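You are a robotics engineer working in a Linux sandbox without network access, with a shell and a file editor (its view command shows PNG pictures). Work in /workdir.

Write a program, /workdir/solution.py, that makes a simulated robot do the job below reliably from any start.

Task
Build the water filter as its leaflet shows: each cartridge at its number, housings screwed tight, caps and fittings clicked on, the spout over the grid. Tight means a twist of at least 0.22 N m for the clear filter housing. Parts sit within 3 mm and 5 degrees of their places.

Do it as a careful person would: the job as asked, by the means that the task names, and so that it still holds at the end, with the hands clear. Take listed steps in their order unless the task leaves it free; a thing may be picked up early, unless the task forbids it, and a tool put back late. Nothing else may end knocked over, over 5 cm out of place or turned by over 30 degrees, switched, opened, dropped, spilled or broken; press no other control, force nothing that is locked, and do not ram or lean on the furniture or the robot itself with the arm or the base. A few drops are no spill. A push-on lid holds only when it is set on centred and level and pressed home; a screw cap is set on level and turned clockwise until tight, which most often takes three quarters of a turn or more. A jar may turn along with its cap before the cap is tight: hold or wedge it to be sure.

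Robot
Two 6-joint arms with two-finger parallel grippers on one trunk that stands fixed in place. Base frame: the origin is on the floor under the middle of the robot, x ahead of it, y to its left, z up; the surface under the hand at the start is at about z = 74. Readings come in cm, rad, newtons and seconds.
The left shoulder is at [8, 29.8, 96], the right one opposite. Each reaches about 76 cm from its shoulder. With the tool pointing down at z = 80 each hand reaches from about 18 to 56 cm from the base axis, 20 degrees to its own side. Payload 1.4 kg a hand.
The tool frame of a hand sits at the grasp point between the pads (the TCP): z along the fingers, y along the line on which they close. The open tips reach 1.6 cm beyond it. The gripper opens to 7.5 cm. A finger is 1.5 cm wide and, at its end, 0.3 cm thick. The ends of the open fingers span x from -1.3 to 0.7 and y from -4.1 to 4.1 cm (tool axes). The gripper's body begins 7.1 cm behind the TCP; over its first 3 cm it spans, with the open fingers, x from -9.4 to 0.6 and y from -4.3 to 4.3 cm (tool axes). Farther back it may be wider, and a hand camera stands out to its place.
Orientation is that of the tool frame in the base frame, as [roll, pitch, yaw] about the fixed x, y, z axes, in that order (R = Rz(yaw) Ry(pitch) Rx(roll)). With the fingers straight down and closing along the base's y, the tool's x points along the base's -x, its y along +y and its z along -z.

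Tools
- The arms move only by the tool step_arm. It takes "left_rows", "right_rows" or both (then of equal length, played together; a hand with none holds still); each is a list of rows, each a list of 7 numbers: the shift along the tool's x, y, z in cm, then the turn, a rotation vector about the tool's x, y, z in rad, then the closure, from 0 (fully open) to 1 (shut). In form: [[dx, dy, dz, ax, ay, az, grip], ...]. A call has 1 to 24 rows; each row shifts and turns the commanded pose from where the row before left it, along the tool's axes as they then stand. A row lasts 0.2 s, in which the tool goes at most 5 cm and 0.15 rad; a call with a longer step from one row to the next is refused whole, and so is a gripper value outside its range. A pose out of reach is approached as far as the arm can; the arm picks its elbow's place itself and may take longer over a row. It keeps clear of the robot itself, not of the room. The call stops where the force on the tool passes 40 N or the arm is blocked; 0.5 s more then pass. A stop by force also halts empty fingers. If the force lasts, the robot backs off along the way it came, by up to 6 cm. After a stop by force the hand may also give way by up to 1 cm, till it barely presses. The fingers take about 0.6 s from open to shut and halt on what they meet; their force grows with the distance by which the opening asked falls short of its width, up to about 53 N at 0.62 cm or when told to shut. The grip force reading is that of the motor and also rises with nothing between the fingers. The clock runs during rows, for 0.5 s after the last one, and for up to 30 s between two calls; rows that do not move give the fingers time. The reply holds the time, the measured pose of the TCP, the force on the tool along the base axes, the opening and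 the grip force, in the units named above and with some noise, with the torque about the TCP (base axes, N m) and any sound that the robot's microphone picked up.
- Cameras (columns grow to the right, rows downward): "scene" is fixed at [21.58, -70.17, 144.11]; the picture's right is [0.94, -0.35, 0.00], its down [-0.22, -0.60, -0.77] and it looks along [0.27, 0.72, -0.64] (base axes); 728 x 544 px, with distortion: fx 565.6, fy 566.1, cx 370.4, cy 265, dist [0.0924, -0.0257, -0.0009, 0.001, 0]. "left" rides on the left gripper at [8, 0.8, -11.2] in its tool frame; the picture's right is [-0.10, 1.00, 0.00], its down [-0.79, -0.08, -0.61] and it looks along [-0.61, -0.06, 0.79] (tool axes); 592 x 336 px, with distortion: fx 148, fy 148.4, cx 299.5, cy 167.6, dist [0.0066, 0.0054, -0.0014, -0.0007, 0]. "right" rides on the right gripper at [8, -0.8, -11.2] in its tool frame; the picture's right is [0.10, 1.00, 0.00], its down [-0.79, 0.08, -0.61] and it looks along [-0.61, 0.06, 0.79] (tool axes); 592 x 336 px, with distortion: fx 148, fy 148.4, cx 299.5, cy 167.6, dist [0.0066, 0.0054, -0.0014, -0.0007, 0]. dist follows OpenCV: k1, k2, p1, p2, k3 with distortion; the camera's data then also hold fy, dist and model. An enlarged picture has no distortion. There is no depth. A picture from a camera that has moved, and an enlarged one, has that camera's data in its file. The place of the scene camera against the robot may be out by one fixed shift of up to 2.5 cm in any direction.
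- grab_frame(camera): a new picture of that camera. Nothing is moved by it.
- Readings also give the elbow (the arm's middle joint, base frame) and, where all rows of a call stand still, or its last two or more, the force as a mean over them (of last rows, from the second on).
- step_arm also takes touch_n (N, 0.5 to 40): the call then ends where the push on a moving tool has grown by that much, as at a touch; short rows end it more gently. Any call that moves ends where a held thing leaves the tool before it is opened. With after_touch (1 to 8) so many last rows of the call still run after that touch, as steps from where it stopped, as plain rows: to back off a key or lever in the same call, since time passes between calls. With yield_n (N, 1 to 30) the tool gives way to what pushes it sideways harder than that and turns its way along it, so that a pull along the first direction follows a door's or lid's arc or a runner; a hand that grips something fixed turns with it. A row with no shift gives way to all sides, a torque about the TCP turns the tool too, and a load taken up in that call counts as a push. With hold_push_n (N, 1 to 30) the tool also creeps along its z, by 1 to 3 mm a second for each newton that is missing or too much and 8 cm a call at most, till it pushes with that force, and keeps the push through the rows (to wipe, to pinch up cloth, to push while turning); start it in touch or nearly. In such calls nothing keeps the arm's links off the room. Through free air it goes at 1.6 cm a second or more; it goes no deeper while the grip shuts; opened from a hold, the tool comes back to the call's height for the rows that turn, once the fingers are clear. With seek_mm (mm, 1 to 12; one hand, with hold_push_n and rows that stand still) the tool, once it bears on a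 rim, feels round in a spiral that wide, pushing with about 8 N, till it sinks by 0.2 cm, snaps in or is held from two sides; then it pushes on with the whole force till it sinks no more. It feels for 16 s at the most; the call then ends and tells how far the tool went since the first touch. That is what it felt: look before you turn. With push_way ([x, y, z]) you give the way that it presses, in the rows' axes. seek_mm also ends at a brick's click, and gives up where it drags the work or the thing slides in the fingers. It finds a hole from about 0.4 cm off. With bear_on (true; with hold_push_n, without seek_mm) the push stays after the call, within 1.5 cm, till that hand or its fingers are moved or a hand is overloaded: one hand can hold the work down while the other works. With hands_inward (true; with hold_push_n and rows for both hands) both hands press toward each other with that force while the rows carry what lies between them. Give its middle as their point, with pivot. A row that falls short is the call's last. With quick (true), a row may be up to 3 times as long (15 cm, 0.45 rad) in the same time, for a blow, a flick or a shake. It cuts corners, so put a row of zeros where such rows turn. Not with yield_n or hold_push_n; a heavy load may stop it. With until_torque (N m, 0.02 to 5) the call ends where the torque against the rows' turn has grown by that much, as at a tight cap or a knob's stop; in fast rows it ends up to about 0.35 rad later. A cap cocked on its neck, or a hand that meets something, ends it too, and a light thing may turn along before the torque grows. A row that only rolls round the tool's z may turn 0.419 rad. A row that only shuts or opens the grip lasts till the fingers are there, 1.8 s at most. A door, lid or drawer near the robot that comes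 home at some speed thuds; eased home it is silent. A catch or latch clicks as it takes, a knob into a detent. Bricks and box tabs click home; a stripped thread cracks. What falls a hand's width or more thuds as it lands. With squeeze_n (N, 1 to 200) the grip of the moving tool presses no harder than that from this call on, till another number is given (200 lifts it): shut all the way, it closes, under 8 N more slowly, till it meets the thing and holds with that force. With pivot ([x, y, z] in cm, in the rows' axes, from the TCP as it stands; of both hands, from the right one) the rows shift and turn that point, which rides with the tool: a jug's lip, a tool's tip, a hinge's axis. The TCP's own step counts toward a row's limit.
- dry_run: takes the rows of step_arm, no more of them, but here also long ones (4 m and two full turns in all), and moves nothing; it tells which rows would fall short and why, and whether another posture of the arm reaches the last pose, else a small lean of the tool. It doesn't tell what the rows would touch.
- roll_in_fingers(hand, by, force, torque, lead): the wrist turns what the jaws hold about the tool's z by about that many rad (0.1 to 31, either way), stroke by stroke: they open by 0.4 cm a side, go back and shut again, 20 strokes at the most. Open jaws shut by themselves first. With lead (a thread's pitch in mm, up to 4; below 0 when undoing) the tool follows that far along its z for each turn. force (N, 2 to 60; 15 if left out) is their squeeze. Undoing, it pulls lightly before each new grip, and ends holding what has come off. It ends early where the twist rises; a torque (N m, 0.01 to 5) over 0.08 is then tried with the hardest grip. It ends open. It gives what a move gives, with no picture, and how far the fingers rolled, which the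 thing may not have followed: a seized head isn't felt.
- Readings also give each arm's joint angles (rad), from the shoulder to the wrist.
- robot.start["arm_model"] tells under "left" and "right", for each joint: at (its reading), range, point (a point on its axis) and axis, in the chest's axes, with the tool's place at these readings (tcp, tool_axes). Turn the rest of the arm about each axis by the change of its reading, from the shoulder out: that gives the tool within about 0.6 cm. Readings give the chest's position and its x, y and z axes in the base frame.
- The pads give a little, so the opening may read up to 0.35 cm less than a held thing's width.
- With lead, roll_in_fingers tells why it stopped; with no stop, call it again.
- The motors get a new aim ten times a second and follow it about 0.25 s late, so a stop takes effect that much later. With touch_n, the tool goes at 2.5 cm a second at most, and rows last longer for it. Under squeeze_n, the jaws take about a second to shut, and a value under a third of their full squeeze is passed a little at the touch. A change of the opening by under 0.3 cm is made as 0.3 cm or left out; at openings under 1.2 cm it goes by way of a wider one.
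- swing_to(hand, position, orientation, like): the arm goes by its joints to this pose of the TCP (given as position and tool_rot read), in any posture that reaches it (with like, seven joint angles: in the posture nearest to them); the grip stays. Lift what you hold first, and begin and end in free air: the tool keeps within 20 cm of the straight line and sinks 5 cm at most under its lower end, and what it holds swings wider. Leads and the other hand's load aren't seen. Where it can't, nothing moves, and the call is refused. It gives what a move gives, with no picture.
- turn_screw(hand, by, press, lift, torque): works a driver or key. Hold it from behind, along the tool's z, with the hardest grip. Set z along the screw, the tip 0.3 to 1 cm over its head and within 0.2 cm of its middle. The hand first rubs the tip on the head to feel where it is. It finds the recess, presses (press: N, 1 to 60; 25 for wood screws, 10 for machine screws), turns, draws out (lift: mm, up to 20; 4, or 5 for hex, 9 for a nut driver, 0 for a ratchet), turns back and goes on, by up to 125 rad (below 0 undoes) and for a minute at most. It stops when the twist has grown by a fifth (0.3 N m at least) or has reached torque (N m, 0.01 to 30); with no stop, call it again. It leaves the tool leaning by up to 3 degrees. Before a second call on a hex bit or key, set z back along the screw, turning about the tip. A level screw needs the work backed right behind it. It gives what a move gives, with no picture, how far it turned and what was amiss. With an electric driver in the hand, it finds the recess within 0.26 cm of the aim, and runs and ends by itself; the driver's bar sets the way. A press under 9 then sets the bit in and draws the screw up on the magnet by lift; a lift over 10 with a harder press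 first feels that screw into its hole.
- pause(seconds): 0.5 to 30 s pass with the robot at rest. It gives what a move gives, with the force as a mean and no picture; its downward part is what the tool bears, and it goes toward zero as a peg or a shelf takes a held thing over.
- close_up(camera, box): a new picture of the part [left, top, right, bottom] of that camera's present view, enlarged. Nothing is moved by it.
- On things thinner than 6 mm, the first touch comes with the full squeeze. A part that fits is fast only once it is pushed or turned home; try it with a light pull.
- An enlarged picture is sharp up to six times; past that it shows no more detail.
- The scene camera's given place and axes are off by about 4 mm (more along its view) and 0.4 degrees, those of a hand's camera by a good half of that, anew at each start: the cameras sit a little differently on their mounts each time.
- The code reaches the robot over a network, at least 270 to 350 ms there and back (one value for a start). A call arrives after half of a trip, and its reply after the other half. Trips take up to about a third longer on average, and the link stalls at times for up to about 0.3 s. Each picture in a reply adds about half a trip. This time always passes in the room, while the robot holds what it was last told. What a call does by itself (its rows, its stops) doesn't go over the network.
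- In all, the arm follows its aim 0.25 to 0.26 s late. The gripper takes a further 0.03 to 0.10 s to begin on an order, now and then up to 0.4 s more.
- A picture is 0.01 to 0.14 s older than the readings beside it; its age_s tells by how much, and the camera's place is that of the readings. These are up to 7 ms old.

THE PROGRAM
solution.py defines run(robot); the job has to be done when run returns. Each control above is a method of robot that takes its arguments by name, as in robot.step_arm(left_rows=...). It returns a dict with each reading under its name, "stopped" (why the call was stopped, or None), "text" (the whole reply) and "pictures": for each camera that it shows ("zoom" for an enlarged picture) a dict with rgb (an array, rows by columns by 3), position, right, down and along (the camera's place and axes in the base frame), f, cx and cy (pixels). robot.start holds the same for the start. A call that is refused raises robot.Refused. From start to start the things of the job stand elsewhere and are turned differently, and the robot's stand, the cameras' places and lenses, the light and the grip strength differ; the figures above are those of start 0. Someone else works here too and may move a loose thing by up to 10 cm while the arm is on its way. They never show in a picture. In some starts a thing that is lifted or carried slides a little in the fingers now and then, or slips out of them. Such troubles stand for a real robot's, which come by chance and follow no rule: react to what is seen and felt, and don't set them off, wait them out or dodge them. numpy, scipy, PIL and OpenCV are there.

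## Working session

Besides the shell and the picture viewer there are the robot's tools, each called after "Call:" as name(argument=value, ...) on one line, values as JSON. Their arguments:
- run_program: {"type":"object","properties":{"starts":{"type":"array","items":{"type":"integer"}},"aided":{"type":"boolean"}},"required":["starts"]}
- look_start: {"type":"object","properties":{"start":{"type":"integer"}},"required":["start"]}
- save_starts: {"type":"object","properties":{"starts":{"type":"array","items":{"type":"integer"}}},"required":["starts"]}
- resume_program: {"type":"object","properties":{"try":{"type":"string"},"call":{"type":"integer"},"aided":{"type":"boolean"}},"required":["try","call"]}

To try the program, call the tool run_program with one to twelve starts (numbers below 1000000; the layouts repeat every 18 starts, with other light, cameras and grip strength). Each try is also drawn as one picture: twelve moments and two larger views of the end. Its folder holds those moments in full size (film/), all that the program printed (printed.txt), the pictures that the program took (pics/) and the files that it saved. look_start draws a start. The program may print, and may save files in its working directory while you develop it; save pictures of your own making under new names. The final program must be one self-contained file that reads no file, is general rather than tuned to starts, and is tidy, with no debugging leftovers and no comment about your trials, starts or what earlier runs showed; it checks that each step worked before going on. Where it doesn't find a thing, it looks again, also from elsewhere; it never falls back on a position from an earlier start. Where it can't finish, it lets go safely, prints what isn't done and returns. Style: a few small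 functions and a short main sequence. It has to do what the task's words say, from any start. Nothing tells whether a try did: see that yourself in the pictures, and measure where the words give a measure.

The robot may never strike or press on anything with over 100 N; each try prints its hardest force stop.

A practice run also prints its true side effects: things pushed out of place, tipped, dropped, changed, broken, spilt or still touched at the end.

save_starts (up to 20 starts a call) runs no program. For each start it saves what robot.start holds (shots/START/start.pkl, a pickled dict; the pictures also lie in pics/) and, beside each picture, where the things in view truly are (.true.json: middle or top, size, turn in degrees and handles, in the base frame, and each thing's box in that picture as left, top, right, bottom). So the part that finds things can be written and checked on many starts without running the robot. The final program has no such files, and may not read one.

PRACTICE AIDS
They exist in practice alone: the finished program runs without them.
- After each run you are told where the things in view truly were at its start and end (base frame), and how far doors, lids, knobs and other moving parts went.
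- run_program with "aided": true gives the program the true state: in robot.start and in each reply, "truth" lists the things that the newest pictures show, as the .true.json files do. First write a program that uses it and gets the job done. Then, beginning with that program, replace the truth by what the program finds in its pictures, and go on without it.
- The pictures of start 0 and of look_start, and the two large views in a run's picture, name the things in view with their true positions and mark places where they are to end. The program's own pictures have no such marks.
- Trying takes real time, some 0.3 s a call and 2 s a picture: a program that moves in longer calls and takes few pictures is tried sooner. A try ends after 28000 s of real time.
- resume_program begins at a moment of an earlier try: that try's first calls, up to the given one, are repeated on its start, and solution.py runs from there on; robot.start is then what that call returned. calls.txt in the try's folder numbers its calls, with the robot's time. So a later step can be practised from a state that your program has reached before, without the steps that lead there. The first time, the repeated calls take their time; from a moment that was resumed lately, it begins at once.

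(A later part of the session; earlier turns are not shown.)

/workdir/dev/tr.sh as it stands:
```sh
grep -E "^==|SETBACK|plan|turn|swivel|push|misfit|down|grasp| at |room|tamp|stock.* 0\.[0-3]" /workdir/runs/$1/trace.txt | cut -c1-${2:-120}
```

```bash
cd /workdir/runs; bash ../dev/tr.sh 034_start28 110 | grep -v -E " at |grasp"; grep wall 034_start28/trace.txt | awk '{printf "%s ",$2}'; tail -1 034_start28/trace.txt;  grep wall 034_start28/trace.txt | tail -1
```

```text
  stock housing [65. 34. 77.] up 0.01 0.6 0.5
  stock elbow [27. 15. 75.] up 0.05 0.58 0.65
  room housing 1.84 2.67
  room housing 1.84 2.67
  room housing 1.84 2.67
== 0 ring 0 c 78 t 150.3
  plan right 5.29 2.71  lean 35.0 35.0 w 0.5
  misfit [ 0.08 16.8  16.58  0.  ]
!! SETBACK there is no way to hold it c 107
== 0 ring 1 c 117 t 251.8
!! SETBACK there is no way to hold it c 117
== 0 ring 2 c 126 t 261.4
   tamp [-3.02  0.65  1.23] [-3.2, -1.8, 4.9] 0.1
  misfit [0.23 0.39 0.11 0.  ]
== 1 ring 0 c 141 t 288.3
  plan right 5.65 3.38  lean 9.0 21.0 w 0.5
  misfit [ 0.24 14.93 12.77  0.  ]
!! SETBACK there is no way to hold it c 172
== 1 ring 1 c 182 t 365.7
!! SETBACK there is no way to hold it c 182
== 1 ring 2 c 191 t 375.2
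   tamp [-5.1   0.74  0.11] [-5.7, -6.7, 12.0] 0.73
  misfit [ 0.33 11.59  9.5   0.  ]
!! SETBACK it does not sit right c 206
== 1 ring 3 c 216 t 419.2
   tamp [-8.05 -1.08  1.5 ] [4.5, 4.4, 2.1] 0.41
  misfit [0.35 0.08 0.12 0.  ]
== 2 ring 0 c 232 t 451.6
  plan right 4.69 2.89  lean 7.0 7.0 w 0.5
  misfit [0.34 0.52 0.35 0.  ]
  misfit [0.35 0.52 0.3  0.  ]
== 3 white cartridge 0 c 260 t 510.2
  plan left 2.69 1.23  lean 7.0 7.0 w 3.8
   down 2.4 [-0.33  0.46 24.07] 0.2 [0.4, -1.1, -0.1] c 291
   down -0.3 [-0.33  0.64  0.6 ] 0.2 [3.7, -1.4, 9.0] c 295
  misfit [0.37 0.11 0.04 0.  ]
== 4 black cartridge 0 c 300 t 591.9
  plan left 2.89 1.29  lean 14.0 14.0 w 3.8
   down 2.4 [-0.34 -0.19 22.3 ] 0.5 [1.0, -0.6, 0.0] c 330
   down -0.3 [-0.4  -0.07  0.53] 0.5 [2.0, -0.8, 7.1] c 334
  misfit [0.28 0.42 0.03 0.  ]
== 5 orange cartridge 0 c 339 t 665.9
  plan left 3.19 1.37  lean 21.0 21.0 w 3.8
   down 2.4 [ 0.47 -0.62 25.73] 0.5 [0.4, 0.0, -1.2] c 377
   down -0.3 [-0.28  0.03  0.43] 0.8 [0.9, -0.3, 8.4] c 381
  misfit [0.13 0.2  0.01 0.  ]
== 6 cap 0 c 386 t 747.8
  plan left 3.85 1.93  lean 7.0 7.0 w 3
   down -0.3 [ 1.29 -0.33  1.13] 0.3 [-4.3, 0.9, -1.0] c 412
   push [2.0, -0.4, 21.5] [47.04 15.96 86.51] None
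  misfit [0.19 0.59 0.   0.  ]
== 7 cap 0 c 419 t 814.4
  plan left 4.71 1.9  lean 8.0 7.0 w 3
   down -0.3 [3.45 0.64 1.57] 1.8 [-4.5, 2.7, -0.4] c 450
   push [-2.1, 0.0, 16.8] [47.08  7.08 86.5 ] None
  misfit [0.5  0.01 0.01 0.  ]
== 8 cap 0 c 457 t 897.2
  plan left 5.67 2.67  lean 21.0 21.0 w 3
   down -0.3 [ 0.95 -0.38  2.51] 0.6 [-4.5, 3.2, -1.2] c 479
   push [-1.9, 2.2, 17.3] [47.13 -1.68 86.52] None
  misfit [0.38 0.03 0.01 0.  ]
== 9 housing 0 c 485 t 956.9
  plan left 6.44 3.35  lean 6.0 84.0 w 5.6
   down -0.3 [-0.41  0.39 -0.8 ] 0.1 [-3.5, 3.5, 5.9] c 526
  turn left -148.97 of -148.97 cost 2.22 lean 14.0 10.19
   turned  0 [-4.0, 0.8, 5.7] c 543
   turned stopped in row 20 (left hand): 0.04 [3.8, 0.1, 5.9] c 556
   turned  0 [0.7, -1.4, 6.2] c 566
   turned stopped in row 4 (left hand):  0.05 [-6.3, 2.7, -0.7] c 578
   turned stopped in row 3 (left hand):  0.08 [3.5, -0.1, 3.1] c 590
   turned stopped in row 3 (left hand):  0.07 [-2.1, 0.8, -0.7] c 600
   turned  0 [-3.9, -0.2, 3.5] c 610
   turned stopped in row 3 (left hand):  0.06 [-0.7, 0.2, 2.1] c 622
   turned stopped in row 7 (left hand):  0.53 [-4.2, 0.4, 0.0] c 634
  misfit [0.41 1.5  0.09 0.  ]
== 10 housing 0 c 639 t 1318.7
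  plan left 5.99 3.23  lean 153.0 63.0 w 5.76
   down -0.3 [0.83 0.32 4.57] 1.3 [-2.1, -2.0, 4.6] c 679
   down -0.3 [3.17 3.97 7.23] 3.6 [-1.6, 1.0, 5.6] c 692
   down -0.3 [5.71 1.26 5.58] 1.1 [-3.4, -1.2, 3.9] c 712
   down -0.3 [-0.33  0.12  3.52] 2.5 [-2.6, -0.3, 3.6] c 724
   down -0.3 [-3.97 -0.94  2.67] 2.0 [-4.2, 1.0, 3.4] c 754
  turn left -121.88 of -148.97 cost 2.27 lean 21.0 10.17
   turned stopped in row 20 (left hand): 0.09 [4.2, -1.9, 4.5] c 773
   turned  0 [-3.5, 0.5, 6.6] c 782
   turned stopped in row 19 (left hand): 0.08 [3.3, -1.6, 5.7] c 792
   turned  0 [-3.3, 1.3, 5.1] c 800
   turned stopped in row 20 (left hand): 0.05 [2.3, -1.5, 4.6] c 810
   turned stopped in row 20 (left hand): 0.06 [5.3, -2.7, 4.9] c 820
   turned  0 [-2.0, 1.0, 6.8] c 827
   turned stopped in row 6 (left hand):  0.54 [2.5, -1.1, 4.2] c 837
  misfit [0.17 1.1  0.08 0.  ]
== 11 housing 0 c 842 t 1996.3
  plan left 3.78 1.84  lean 35.0 35.0 w 5.76
   down -0.3 [-0.91 -0.17  0.46] 0.2 [-3.6, 1.4, 3.0] c 880
  turn right -108.34 of -148.97 cost 2.57 lean 28.0 10.15
   turned  0 [-0.3, 0.3, 5.2] c 896
   turned  0 [-2.0, 1.5, 8.7] c 904
   turned  0 [-6.4, -1.0, 5.5] c 912
   turned  0 [-4.8, -1.9, 6.2] c 922
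   turned  0 [-7.4, -2.6, 6.8] c 930
   turned  0 [-2.2, -0.8, 8.1] c 938
   turned  0 [-5.1, -3.7, 6.5] c 946
   turned  0 [-5.1, -1.8, 6.4] c 954
   turned stopped in row 8 (right hand): 0.64 [2.3, 1.8, 5.7] c 965
  misfit [0.52 0.84 0.08 0.  ]
== 12 dish 0 c 970 t 2394.1
  plan right 12.04 1.28 station lean 1.0 0.0 w 5.55
  plan right 7.54 3.17  lean 28.0 28.0 w 0.22
   down -0.3 [1.59 1.28 0.59] 0.4 [-1.4, -1.6, 5.0] c 1011
  misfit [2.48 0.59 0.57 0.13]
== 13 grid 0 c 1016 t 2529.6
  plan right 4.69 1.55  lean 28.0 28.0 w 4.7
   down -0.3 [ 1.65 -0.04  3.49] 1.3 [-0.5, 0.0, 1.5] c 1044
  misfit [1.54 0.52 0.35 0.45]
== 14 elbow 0 c 1049 t 2651.7
  plan left 9.51 1.93 station lean 7.0 9.0 w 3.05
  plan left 5.33 3.24  lean 26.0 63.0 w 3.44
   down 0.6 [ 3.26 -4.26 12.2 ] 2.2 [-1.3, 2.5, 4.3] c 1100
   down 0.6 [ 3.26 -3.47 11.93] 1.8 [-1.9, 1.0, 4.0] c 1119
   down 0.6 [12.05 -6.57 10.83] 2.6 [-0.2, 0.9, 2.5] c 1136
   down 0.6 [ 2.85  1.81 11.88] 1.2 [-2.6, 2.1, 4.0] c 1151
   down 0.6 [-1.89  1.91  6.36] 0.3 [-1.2, 0.7, 1.6] c 1171
   down -0.3 [-1.15  1.91 -0.35] 0.7 [-5.5, 8.5, 4.8] c 1175
  turn left -121.98 of -121.98 cost 3.26 lean 35.0 2.8
   swivel -117.96 foot [0.41 0.4  2.11] lean 0.94 [0.6, -3.3, 4.0] [0.04, 0.09, -0.04] c 1190
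   swivel 0.33 foot [-0.23  0.38  3.41] lean 1.15 [-2.6, 1.7, 1.3] [0.01, -0.03, 0.03] c 1197
   push [-0.5, 1.1, 21.2] [38.61 -3.15 77.15] None
  misfit [0.17 1.01 0.03 1.15]
== 15 knob 0 c 1204 t 3116.0
  plan right 3.5 1.82  lean 6.0 7.0 w 3
   down 0.6 [-0.77  1.09  6.1 ] 0.7 [-0.4, -1.2, 1.7] c 1237
   down -0.3 [-0.55  0.62 -0.83] 0.4 [0.9, 0.7, 6.9] c 1241
   push [2.3, 2.7, 22.5] [38.46  1.96 76.94] None
  misfit [0.04 0.17 0.   0.  ]
== 16 spout 0 c 1248 t 3278.6
  plan right 6.53 3.75  lean 15.0 77.0 w 0.96
   down 0.6 [0.69 0.26 9.23] 1.8 [-3.8, -4.2, 3.5] c 1283
   down -0.3 [2.77 1.87 2.7 ] 3.7 [-5.8, -8.5, 5.7] c 1287
  turn left 108.15 of 121.67 cost 3.81 lean 7.0 8.59
!! SETBACK it is not seen where it should be c 1299
== 16 spout 1 c 1308 t 3487.5
  plan left 4.83 2.85  lean 26.0 70.0 w 0.96
   down 0.6 [ 0.46 -0.94  7.55] 0.6 [-0.3, -0.1, 0.4] c 1341
   down -0.3 [1.23 0.8  0.31] 2.1 [-4.4, -1.1, 6.1] c 1345
  turn left 132.06 of 146.73 cost 5.04 lean 14.0 8.57
   swivel 145.68 foot [ 1.21 -0.56  0.77] lean 0.87 [1.5, -0.3, 5.0] [-0.1, 0.18, -0.08] c 1359
  turn left 14.08 of 14.08 cost 1.99 lean 21.0 2.17
   swivel 15.23 foot [1.37 0.54 1.55] lean 1.31 [-1.8, 0.8, 1.3] [-0.06, -0.02, -0.02] c 1376
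   swivel 0.49 foot [ 0.63 -0.26  1.64] lean 1.58 [-1.5, 2.4, 1.4] [0.08, -0.09, -0.09] c 1380
   push [-1.2, 0.5, 22.2] [38.63 17.46 77.02] None
  misfit [0.43 0.93 1.18 0.39]
4.4 5.9 6.1 6.6 8.2 8.4 9.2 9.9 11.1 12.8 14.4 16.4 17.9 19.8 21.0 31.0 57.0 70.4 73.5 77.4 93.7 99.4 106.2   misfit [0.43 0.93 1.18 0.39]
   wall 106.2 cpu 24.3 {'step_arm': 58.1, 'close_up': 22.8} MB 624
```

```bash
cd /workdir; ls; wc -l src/*
```

```text
dev
pics
runs
shots
solution.py
src
start0
  141 src/a_geometry.py
  149 src/b_shapes.py
  124 src/c_parts.py
  161 src/d_vision.py
  256 src/e_arm.py
  106 src/f_finding.py
  105 src/g_calibration.py
  197 src/h_planning.py
   58 src/i_job.py
  206 src/j_bench.py
  204 src/k_handling.py
   99 src/l_main.py
 1806 total
```

```bash
cd /workdir; cat src/k_handling.py
```

```text
# ---------------------------------------------------------------- handling

def approach(bench, part, hold):
    """Brings the open fingers round a part."""
    arm = hold.arm
    bench.use(arm)
    arm.grip(hold.width + SLACK)
    bench.move(backed(part.frame @ hold.grasp))
    glance(bench, part)
    arm.reach(part.frame @ hold.grasp, touch_n=18)
    say('   at', log(inv(part.frame @ hold.grasp) @ arm.tool)[:3] * 10, (arm.reply['stopped'] or '')[:70])  # dev
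    if arm.miss(part.frame @ hold.grasp) > .7:
        raise Setback('the fingers did not get round it')


def grasp(arm, part, width, squeeze=200):
    arm.grip(0, min(squeeze, 30) if part.shape is RING else squeeze)
    say('   grasp', arm.opening, width)  # dev
    if not max(width - .45, width / 2) < arm.opening < width + .4:
        part.sure = False
        raise Setback('the fingers did not close on it')
    arm.part, arm.width, arm.origin = part, width, arm.tool
    arm.update_load()


def let_go(arm):
    """Opens the fingers and backs them off."""
    arm.update_part()
    wanted = min(arm.opening + SLACK, FULL_OPENING)
    arm.part = None
    arm.grip(wanted)
    if arm.opening < wanted - .4:
        arm.line(raised(arm.tool, 1.5), .3, touch_n=12)
        arm.grip(wanted)
    arm.line(backed(arm.tool), touch_n=18)


def put_down(bench, tool):
    """Sets the load down with the tool at about this pose."""
    arm, part = bench.arm, bench.arm.part
    bench.move(raised(tool, 2.5), .8)
    arm.line(raised(tool, -.5), .3, touch_n=9)
    let_go(arm)
    part.sure = False


def best_turn(bench, frames, lift, inertia):
    """Of these poses of the load, the one that is easiest for the arm."""
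    arm = bench.arm
    tools = frames @ inv(arm.load)
    costs = tool_costs(arm, tools, arm.width - .4, bench.obstacles(arm.part), lift, leeway=.7)
    return frames[cheapest(costs + inertia * norm(arm.solve(tools) - arm.joints, axis=1))]


def line_up(bench, places, height):
    """Brings the load upright and centred to a height over a place on the base, given in all turns that will do."""
    arm, part = bench.arm, bench.arm.part
    for attempt, rise in enumerate((2, 0, 0, 0, 0, 0)):
        goal = best_turn(bench, bench.base.frame @ places, height + 2, 2 if attempt else .2)
        tool = raised(goal, height + rise) @ inv(arm.load)
        if arm.miss(raised(tool, (arm.tool - tool)[2, 3])) > 1.5:
            bench.move(tool, .8)
        elif arm.reach(tool, touch_n=16):
            raise Setback('it has met something')
        local = inv(bench.base.frame) @ goal
        observe(bench, part)
        off = log(inv(raised(bench.base.frame @ local, height)) @ part.frame)
        say('   off', rise, off[:3] * 10, np.degrees(off[3:]).round(1), 'c', arm.robot.n)  # dev
        askew = max(norm(off[3:5]) / 2, abs(off[5]) * (len(places) == 2))
        if rise == 0 and max(norm(off[:2]) / .3, abs(off[2]) / .3, askew / .022) < .9 + attempt / 6:
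            return arm.centre((bench.base.frame @ local)[:3, 3])
    raise Setback('it can\'t be lined up')


def lower(bench, place, height, within):
    """Lowers the load to a height over a place on the base; tells whether it got within so much of that."""
    arm, part = bench.arm, bench.arm.part
    arm.update_part()
    arm.line(raised(arm.tool, (bench.base.frame @ place - part.frame)[2, 3] + height), .3, touch_n=10)
    observe(bench, part)
    say('   down', height, (part.frame - bench.base.frame @ place)[:3, 3] * 10, np.degrees(np.arccos(part.frame[2, 2])).round(1), arm.reply[arm.name + '_ft_force'], 'c', arm.robot.n)  # dev
    return (part.frame - bench.base.frame @ place)[2, 3] < height + within


def set_on(bench, places, step):
    """Lines the load up over a place on the base and lowers it; where it lands on a rim, tries again, also beside."""
    *first, last = step.heights
    for height in first:
        line_up(bench, places, height)
    for shift in pose([(0, 0, 0)] * 2 + list(lathe((.3, 0), sides=5))):
        line_up(bench, shift @ places, last)
        if step.kind is RING:
            return
        entered = last < 1.5 or lower(bench, places[0], last - 1, .35)
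        if entered and lower(bench, places[0], -.3, step.proud - step.drop + .3):
            return
        bench.arm.line(raised(bench.arm.tool, last + 1))
    raise Setback('it does not go in')


def carry(bench, part, step, leeway, later=()):
    """Takes a part to its seat, where it ends held; or to a station, from where it can be taken better."""
    places = raised(step.seat, step.drop) @ step.turns
    hold, station = plan_carry(bench.arms, part, bench.base.frame @ places, step.heights[0] + 2,
                               bench.obstacles(part), later, bench.table, leeway)
    arm = hold.arm
    approach(bench, part, hold)
    grasp(arm, part, hold.width)
    if arm.line(raised(arm.tool, 3), touch_n=18):
        raise Setback('it did not come free')
    glance(bench, part)
    if station is not None:
        return put_down(bench, best_turn(bench, station @ part.shape.twins, 3, .2) @ inv(arm.load))
    if step.kind is RING:
        places = raised(step.seat, NECK_HEIGHT + .3 - apply(inv(arm.load), FINGERTIP)[:, 2].min()) @ step.turns
    set_on(bench, places, step)


def tamp(bench, part, step, leeway):
    """Lets a ring fall over its neck; where it hangs on that, presses it down with a fingertip on either side."""
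    if bench.arm.part:
        let_go(bench.arm)
        if check(bench, part, step) or not is_seated(bench, part, step):
            return
    tips = step.seat @ pose(.5 * UP) @ spin('z', circle(24))[:, None] @ spin('y', PI + np.linspace(-1, 1, 15))
    tips, opening = tips.reshape(-1, 4, 4) @ pose(-np.mean(FINGERTIP, 0)), 5.25
    tools = bench.base.frame @ tips
    across = 3 * (1 - abs(tools[:, :2, 1] @ unit(part.frame[:2, 2])))
    side, index = cheapest(np.array([tool_costs(arm, tools, opening + .4 - SLACK, bench.obstacles(part), 3, leeway=leeway)
                                     + across + (arm is not bench.arm) for arm in bench.arms]))
    arm, tip = bench.arms[side], tips[index]
    bench.use(arm)
    arm.grip(opening)
    bench.move(raised(bench.base.frame @ tip, 3))
    observe(bench, part)
    for height in (1.8, 0):
        arm.reach(raised(bench.base.frame @ tip, height), speed=.3)
    say('   tamp', log(inv(bench.base.frame @ tip) @ arm.tool)[:3] * 10, arm.reply[arm.name + '_ft_force'], across[index])  # dev
    arm.grip(opening + SLACK)
    arm.line(raised(arm.tool, 3))


def swivel(bench, part, step, leeway):
    """Takes a part on its seat from above and turns it toward its proper way; tells whether it has got there."""
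    if bench.arm.part:
        let_go(bench.arm)
        observe(bench, part)
    hold, most = plan_turn(bench.arms, part, misturn(bench, part, step), bench.obstacles(part), leeway)
    arm = hold.arm
    approach(bench, part, hold)
    grasp(arm, part, hold.width)
    for _ in range(4):
        observe(bench, part)
        angle = misturn(bench, part, step)
        say('   swivel', np.degrees(angle), 'foot', (inv(bench.base.frame @ step.seat) @ part.frame)[:3, 3] * 10, 'lean', np.degrees(np.arccos(part.frame[2, 2])), arm.reply[arm.name + '_ft_force'], arm.reply[arm.name + '_ft_torque'], 'c', arm.robot.n)  # dev
        if abs(angle) < .025:
            break
        partly, axis = abs(angle) > abs(most) + .15, pose(part.frame[:3, 3])
        turns = spin('z', np.linspace(0, most if partly else angle, 9)[1:])
        if arm.follow(arm.solve(axis @ turns @ inv(axis) @ arm.tool), .5, until_torque=.6):
            raise Setback('it does not turn')
        if partly:
            return False
    return True


def click(bench, part, step, leeway):
    """Turns a part on its seat the right way and presses it home."""
    if len(part.shape.twins) == 1 or not bench.arm.part:
        if not any(swivel(bench, part, step, leeway) for _ in range(5)):
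            raise Setback('it does not get the right way round')
    force = bench.arm.push(30 + 25 * leeway)
    let_go(bench.arm)
    if not (any(arm.snapped for arm in bench.arms) or (leeway > .15 and force > 24)):
        raise Setback('it has not clicked')


def screw(bench, part, step, leeway):
    """Screws a housing on, stroke by stroke, until it bears well over the twist asked for."""
    if bench.arm.part:
        let_go(bench.arm)
        observe(bench, part)
    part.frame = bench.base.frame @ raised(step.seat, .4)
    hold, angle = plan_turn(bench.arms, part, -2.6, bench.obstacles(part), leeway)
    arm, turns = hold.arm, spin('z', np.linspace(0, angle, 13)) @ hold.grasp
    bench.use(arm)
    arm.grip(hold.width + SLACK)
    bench.move(backed(part.frame @ hold.grasp))
    for _ in range(int(28 / -angle) + 3):
        seen = sight(bench, arm, part)[1]
        if seen is not None:
            bench.move_base(seen, part.frame[:3, 3])
        if arm.miss(part.frame @ hold.grasp) > .3:
            arm.reach(part.frame @ hold.grasp, touch_n=18)
        grasp(arm, part, hold.width, 25)
        stopped = arm.follow(arm.solve(part.frame @ turns[1:]), .7, until_torque=.3, **arm.bearing(5))
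        torque = arm.twist(part.frame, .09) if stopped else 0
        say('   turned', (stopped or '')[:30], torque, arm.reply[arm.name + '_ft_force'], 'c', arm.robot.n)  # dev
        arm.part, reached = None, np.argmin([arm.miss(tool) for tool in part.frame @ turns])
        if torque > .4:
            return let_go(arm)
        arm.grip(hold.width + SLACK)
        arm.follow(arm.solve(part.frame @ turns[reached::-1]), 1.2)
    raise Setback('it does not get tight')
```

```bash
cd /workdir; cat src/l_main.py src/i_job.py
```

```text
# ---------------------------------------------------------------- the sequence

def leeway_at(attempt):
    """How much of the margins round the gripper an attempt may use up."""
    return min(attempt / 10, .3)


def choose_part(bench, step, attempt):
    """The loose part to use for a step, seen from close by."""
    seat, ghosts = (bench.base.frame @ step.seat)[:3, 3], []
    for _ in range(4):
        parts = sorted((part for part in bench.loose if part.shape is step.kind), key=lambda p: norm(p.frame[:3, 3] - seat))
        part = parts[0 if norm(parts[0].frame[:3, 3] - seat) < 6 else attempt % len(parts)]
        if part.sure or inspect(bench, part):
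            return part
        bench.take_stock(ghosts)
        ghosts.append(part)
    raise Setback('it is not found')


def make_room(bench, step, attempt):
    """Moves away the parts for a step that the steps before it would wall in."""
    built = [Body(done.kind, bench.base.frame @ done.seat) for done in STEPS[:STEPS.index(step)]
             if done.kind is not step.kind]
    for part in bench.loose:
        if part.shape is step.kind:
            now, then = (taking_costs(bench.arms, part, bench.obstacles(part) + more).min() for more in ([], built))
            say('  room', part.shape.name, now, then) if then > now + .5 else 0  # dev
            if then > now + 3 and inspect(bench, part):
                carry(bench, part, step, leeway_at(attempt), built)


def fit_part(bench, step, attempt):
    """Brings a part to its seat, makes it fast and checks it."""
    part = choose_part(bench, step, attempt)
    for _ in range(5):
        if bench.arm.part or (step.fastening and is_seated(bench, part, step)):
            break
        if not (part.sure or inspect(bench, part)):
            raise Setback('it is not where it was left')
        carry(bench, part, step, leeway_at(attempt))
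    else:
        raise Setback('it does not get to its seat')
    if step.fastening:
        {'tamp': tamp, 'click': click, 'screw': screw}[step.fastening](bench, part, step, leeway_at(attempt))
    else:
        let_go(bench.arm)
    if not check(bench, part, step):
        raise Setback('it does not sit right')
    bench.attach(part, step.seat)


def recover(bench, step):
    """Gets the hand empty and clear after a setback."""
    arm, part = bench.arm, bench.arm.part
    arm.mishaps.append(arm.goal)
    arm.update_part()
    if part and arm.opening < max(arm.width - .6, arm.width / 2):
        arm.part, part.sure = None, False
    if arm.part and (step.kind is RING or not is_seated(bench, part, step)):
        with suppress(Setback):
            put_down(bench, arm.origin)
    with suppress(Setback):
        let_go(arm)
    with suppress(Setback):
        bench.move(arm.parked)
        bench.track_base()


def persist(bench, step, work):
    """Does the work for a step, trying again after setbacks; tells whether it is done."""
    for arm in bench.arms:
        arm.mishaps, arm.snapped = [], False
    for attempt in range(7):
        checkpoint(bench, step, attempt, work)  # dev
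        try:
            work(bench, step, attempt)
            return True
        except (Setback, bench.arm.robot.Refused) as trouble:
            print(f'{step.kind.name}: {trouble}')
            say('!! SETBACK', trouble, 'c', bench.arm.robot.n)  # dev
            recover(bench, step)
    return False


def run(robot):
    robot = Logged(robot)  # dev
    bench, left = Bench(robot), list(STEPS)
    try:
        bench.set_up() if not resumed(bench, left) else 0  # dev
        # final: bench.set_up()
        for step in left:
            persist(bench, step, make_room)
        while left and persist(bench, left[0], fit_part):
            left.pop(0)
        bench.move(bench.arm.parked)
    except (Setback, robot.Refused) as trouble:
        print(trouble)
    print('Not done: ' + ', '.join(step.kind.name for step in left) if left else 'The water filter is built.')
# ---------------------------------------------------------------- the job

def round_pinches(*levels, turns=(0,)):
    return [(pose(height * UP, turn * UP), width, cost) for height, width, cost in levels for turn in turns]


PINCHES = {  # a frame between the pads, whose y is the line on which they close; the width; a cost
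    RING: [(pose((0, 2.7, .3), turn * UP), .5, 0) for turn in (0, PI)],
    **{kind: round_pinches((8.2, 3.8, 0), (6.5, 3.8, .3)) for kind in CARTRIDGES},
    CAP: round_pinches((.85, 3, 0)),
    HOUSING: round_pinches((9.8, 5.76, 0), (7.8, 5.6, .5), (5.8, 5.6, 1)),
    DISH: [(pose((0, y, 1.1), PI / 2 * UP), 5.55, abs(y) / 4) for y in (-2, 0, 2)]
    + [(pose((0, y, 1.1)), .22, 1.5) for y in (-4.14, 4.14)],
    GRID: [(pose((0, y, 1.9), PI / 2 * UP), 4.7, abs(y) / 4) for y in (-2, 0, 2)],
    KNOB: round_pinches((1.4, 3, 0)),
    ELBOW: [(pose((0, -.62, 2.12), (turn + off) * UP), 3.44, .3) for turn in (0, PI) for off in (-.2, 0, .2)]
    + [(pose(1.52 * UP, (turn, 0, 0)), 3.05, .5) for turn in (PI / 2, -PI / 2)]
    + round_pinches((1.9, 2.2, 0), turns=(PI / 2, -PI / 2)) + round_pinches((.8, 2.2, .5), turns=circle(12)),
    SPOUT: round_pinches((1.8, 3.34, 0), (4.8, .96, 1), (7.5, .96, 1.8), turns=circle(24))}
SWIVELS = {ELBOW: range(-165, 180, 15), SPOUT: range(-165, 50, 15)}  # the turns in which these may be set on, in degrees
SURROUNDINGS = Shape(*(Solid('black', block(length, width, -BASE_HEIGHT, top, at)) for length, width, top, at in (
    (70, 20, 16, (0, 59, 0)), (34, 18, -.5, (-3, -52.5, 0)), (20, 18, 16, (25, -52.5, 0)), (70, 10, 12, (0, -66.5, 0)))))
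FRONT_EDGE = -21.5  # how far before the base's middle the table surely reaches
STOCK = [LEAFLET, CARTRIDGES[2], RING_RACK, SPOUT_RACK, *[CAP] * 3, *[HOUSING] * 3, CARTRIDGES[1], CARTRIDGES[0],
         GRID, DISH, KNOB, SPOUT, ELBOW, *[RING] * 3]  # all loose things, those that are easily found first


class Step:
    """A step of the leaflet: a part and its seat on the base.

    heights: where it is lined up on its way down; drop: how far over the seat it is let go; fastening: 'tamp',
    'click', 'screw' or None; proud, within: how high it may seem to stand before and after it is made fast.
    """

    def __init__(self, kind, at, heights, drop=0., fastening=None, proud=.3, within=.3):
        self.kind, self.seat, self.heights, self.drop = kind, pose(at), heights, drop
        self.fastening, self.proud, self.within = fastening, proud, within
        self.turns = spin('z', np.radians(SWIVELS[kind])) if kind in SWIVELS else kind.twins


STEPS = [*[Step(RING, neck, [0], 2.25, 'tamp', 1.65) for neck in NECKS],
         *[Step(kind, neck, [3.4]) for kind, neck in zip(CARTRIDGES, NECKS)],
         *[Step(CAP, (x, y, 9.6), [1.15], 0, 'click', .4, .2) for x, y, _ in NECKS],
         *[Step(HOUSING, (x, y, .57), [10.2, .7], .8, 'screw', 1.1, .35) for x, y, _ in NECKS],
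         Step(DISH, DISH_FRAME, [.8], proud=.3, within=.25), Step(GRID, (*DISH_FRAME[:2], .4), [1.3], .3, proud=.75),
         *[Step(kind, stub, [1.6], .2, 'click', .9, .25)
           for kind, stub in ((ELBOW, ELBOW_STUB), (KNOB, KNOB_STUB), (SPOUT, SPOUT_STUB))]]


def stations(kind, table, bodies):
    """Some free places on the table where a thing may be set down to be taken anew; table is the base's first pose."""
    spots = table @ pose([(x, y, -BASE_HEIGHT) for x in range(-20, 12, 3) for y in range(-36, 37, 3)])
    spots = spots[gaps(spots[:, None, :3, 3] + 4 * UP, 0, bodies) > 2.9]
    frames = spots[:, None, None] @ spin('z', circle(12))[:, None] @ kind.rests[:2 if kind is SPOUT else None]
    frames = RANDOM.permutation(frames.reshape(-1, 4, 4))[:1500]
    points = apply(frames, kind.skin)
    free = (gaps(points, 0, bodies, -np.inf) > 2) & (apply(inv(table), points)[..., 0].min(1) > FRONT_EDGE)
    return list(frames[free][:80])
```

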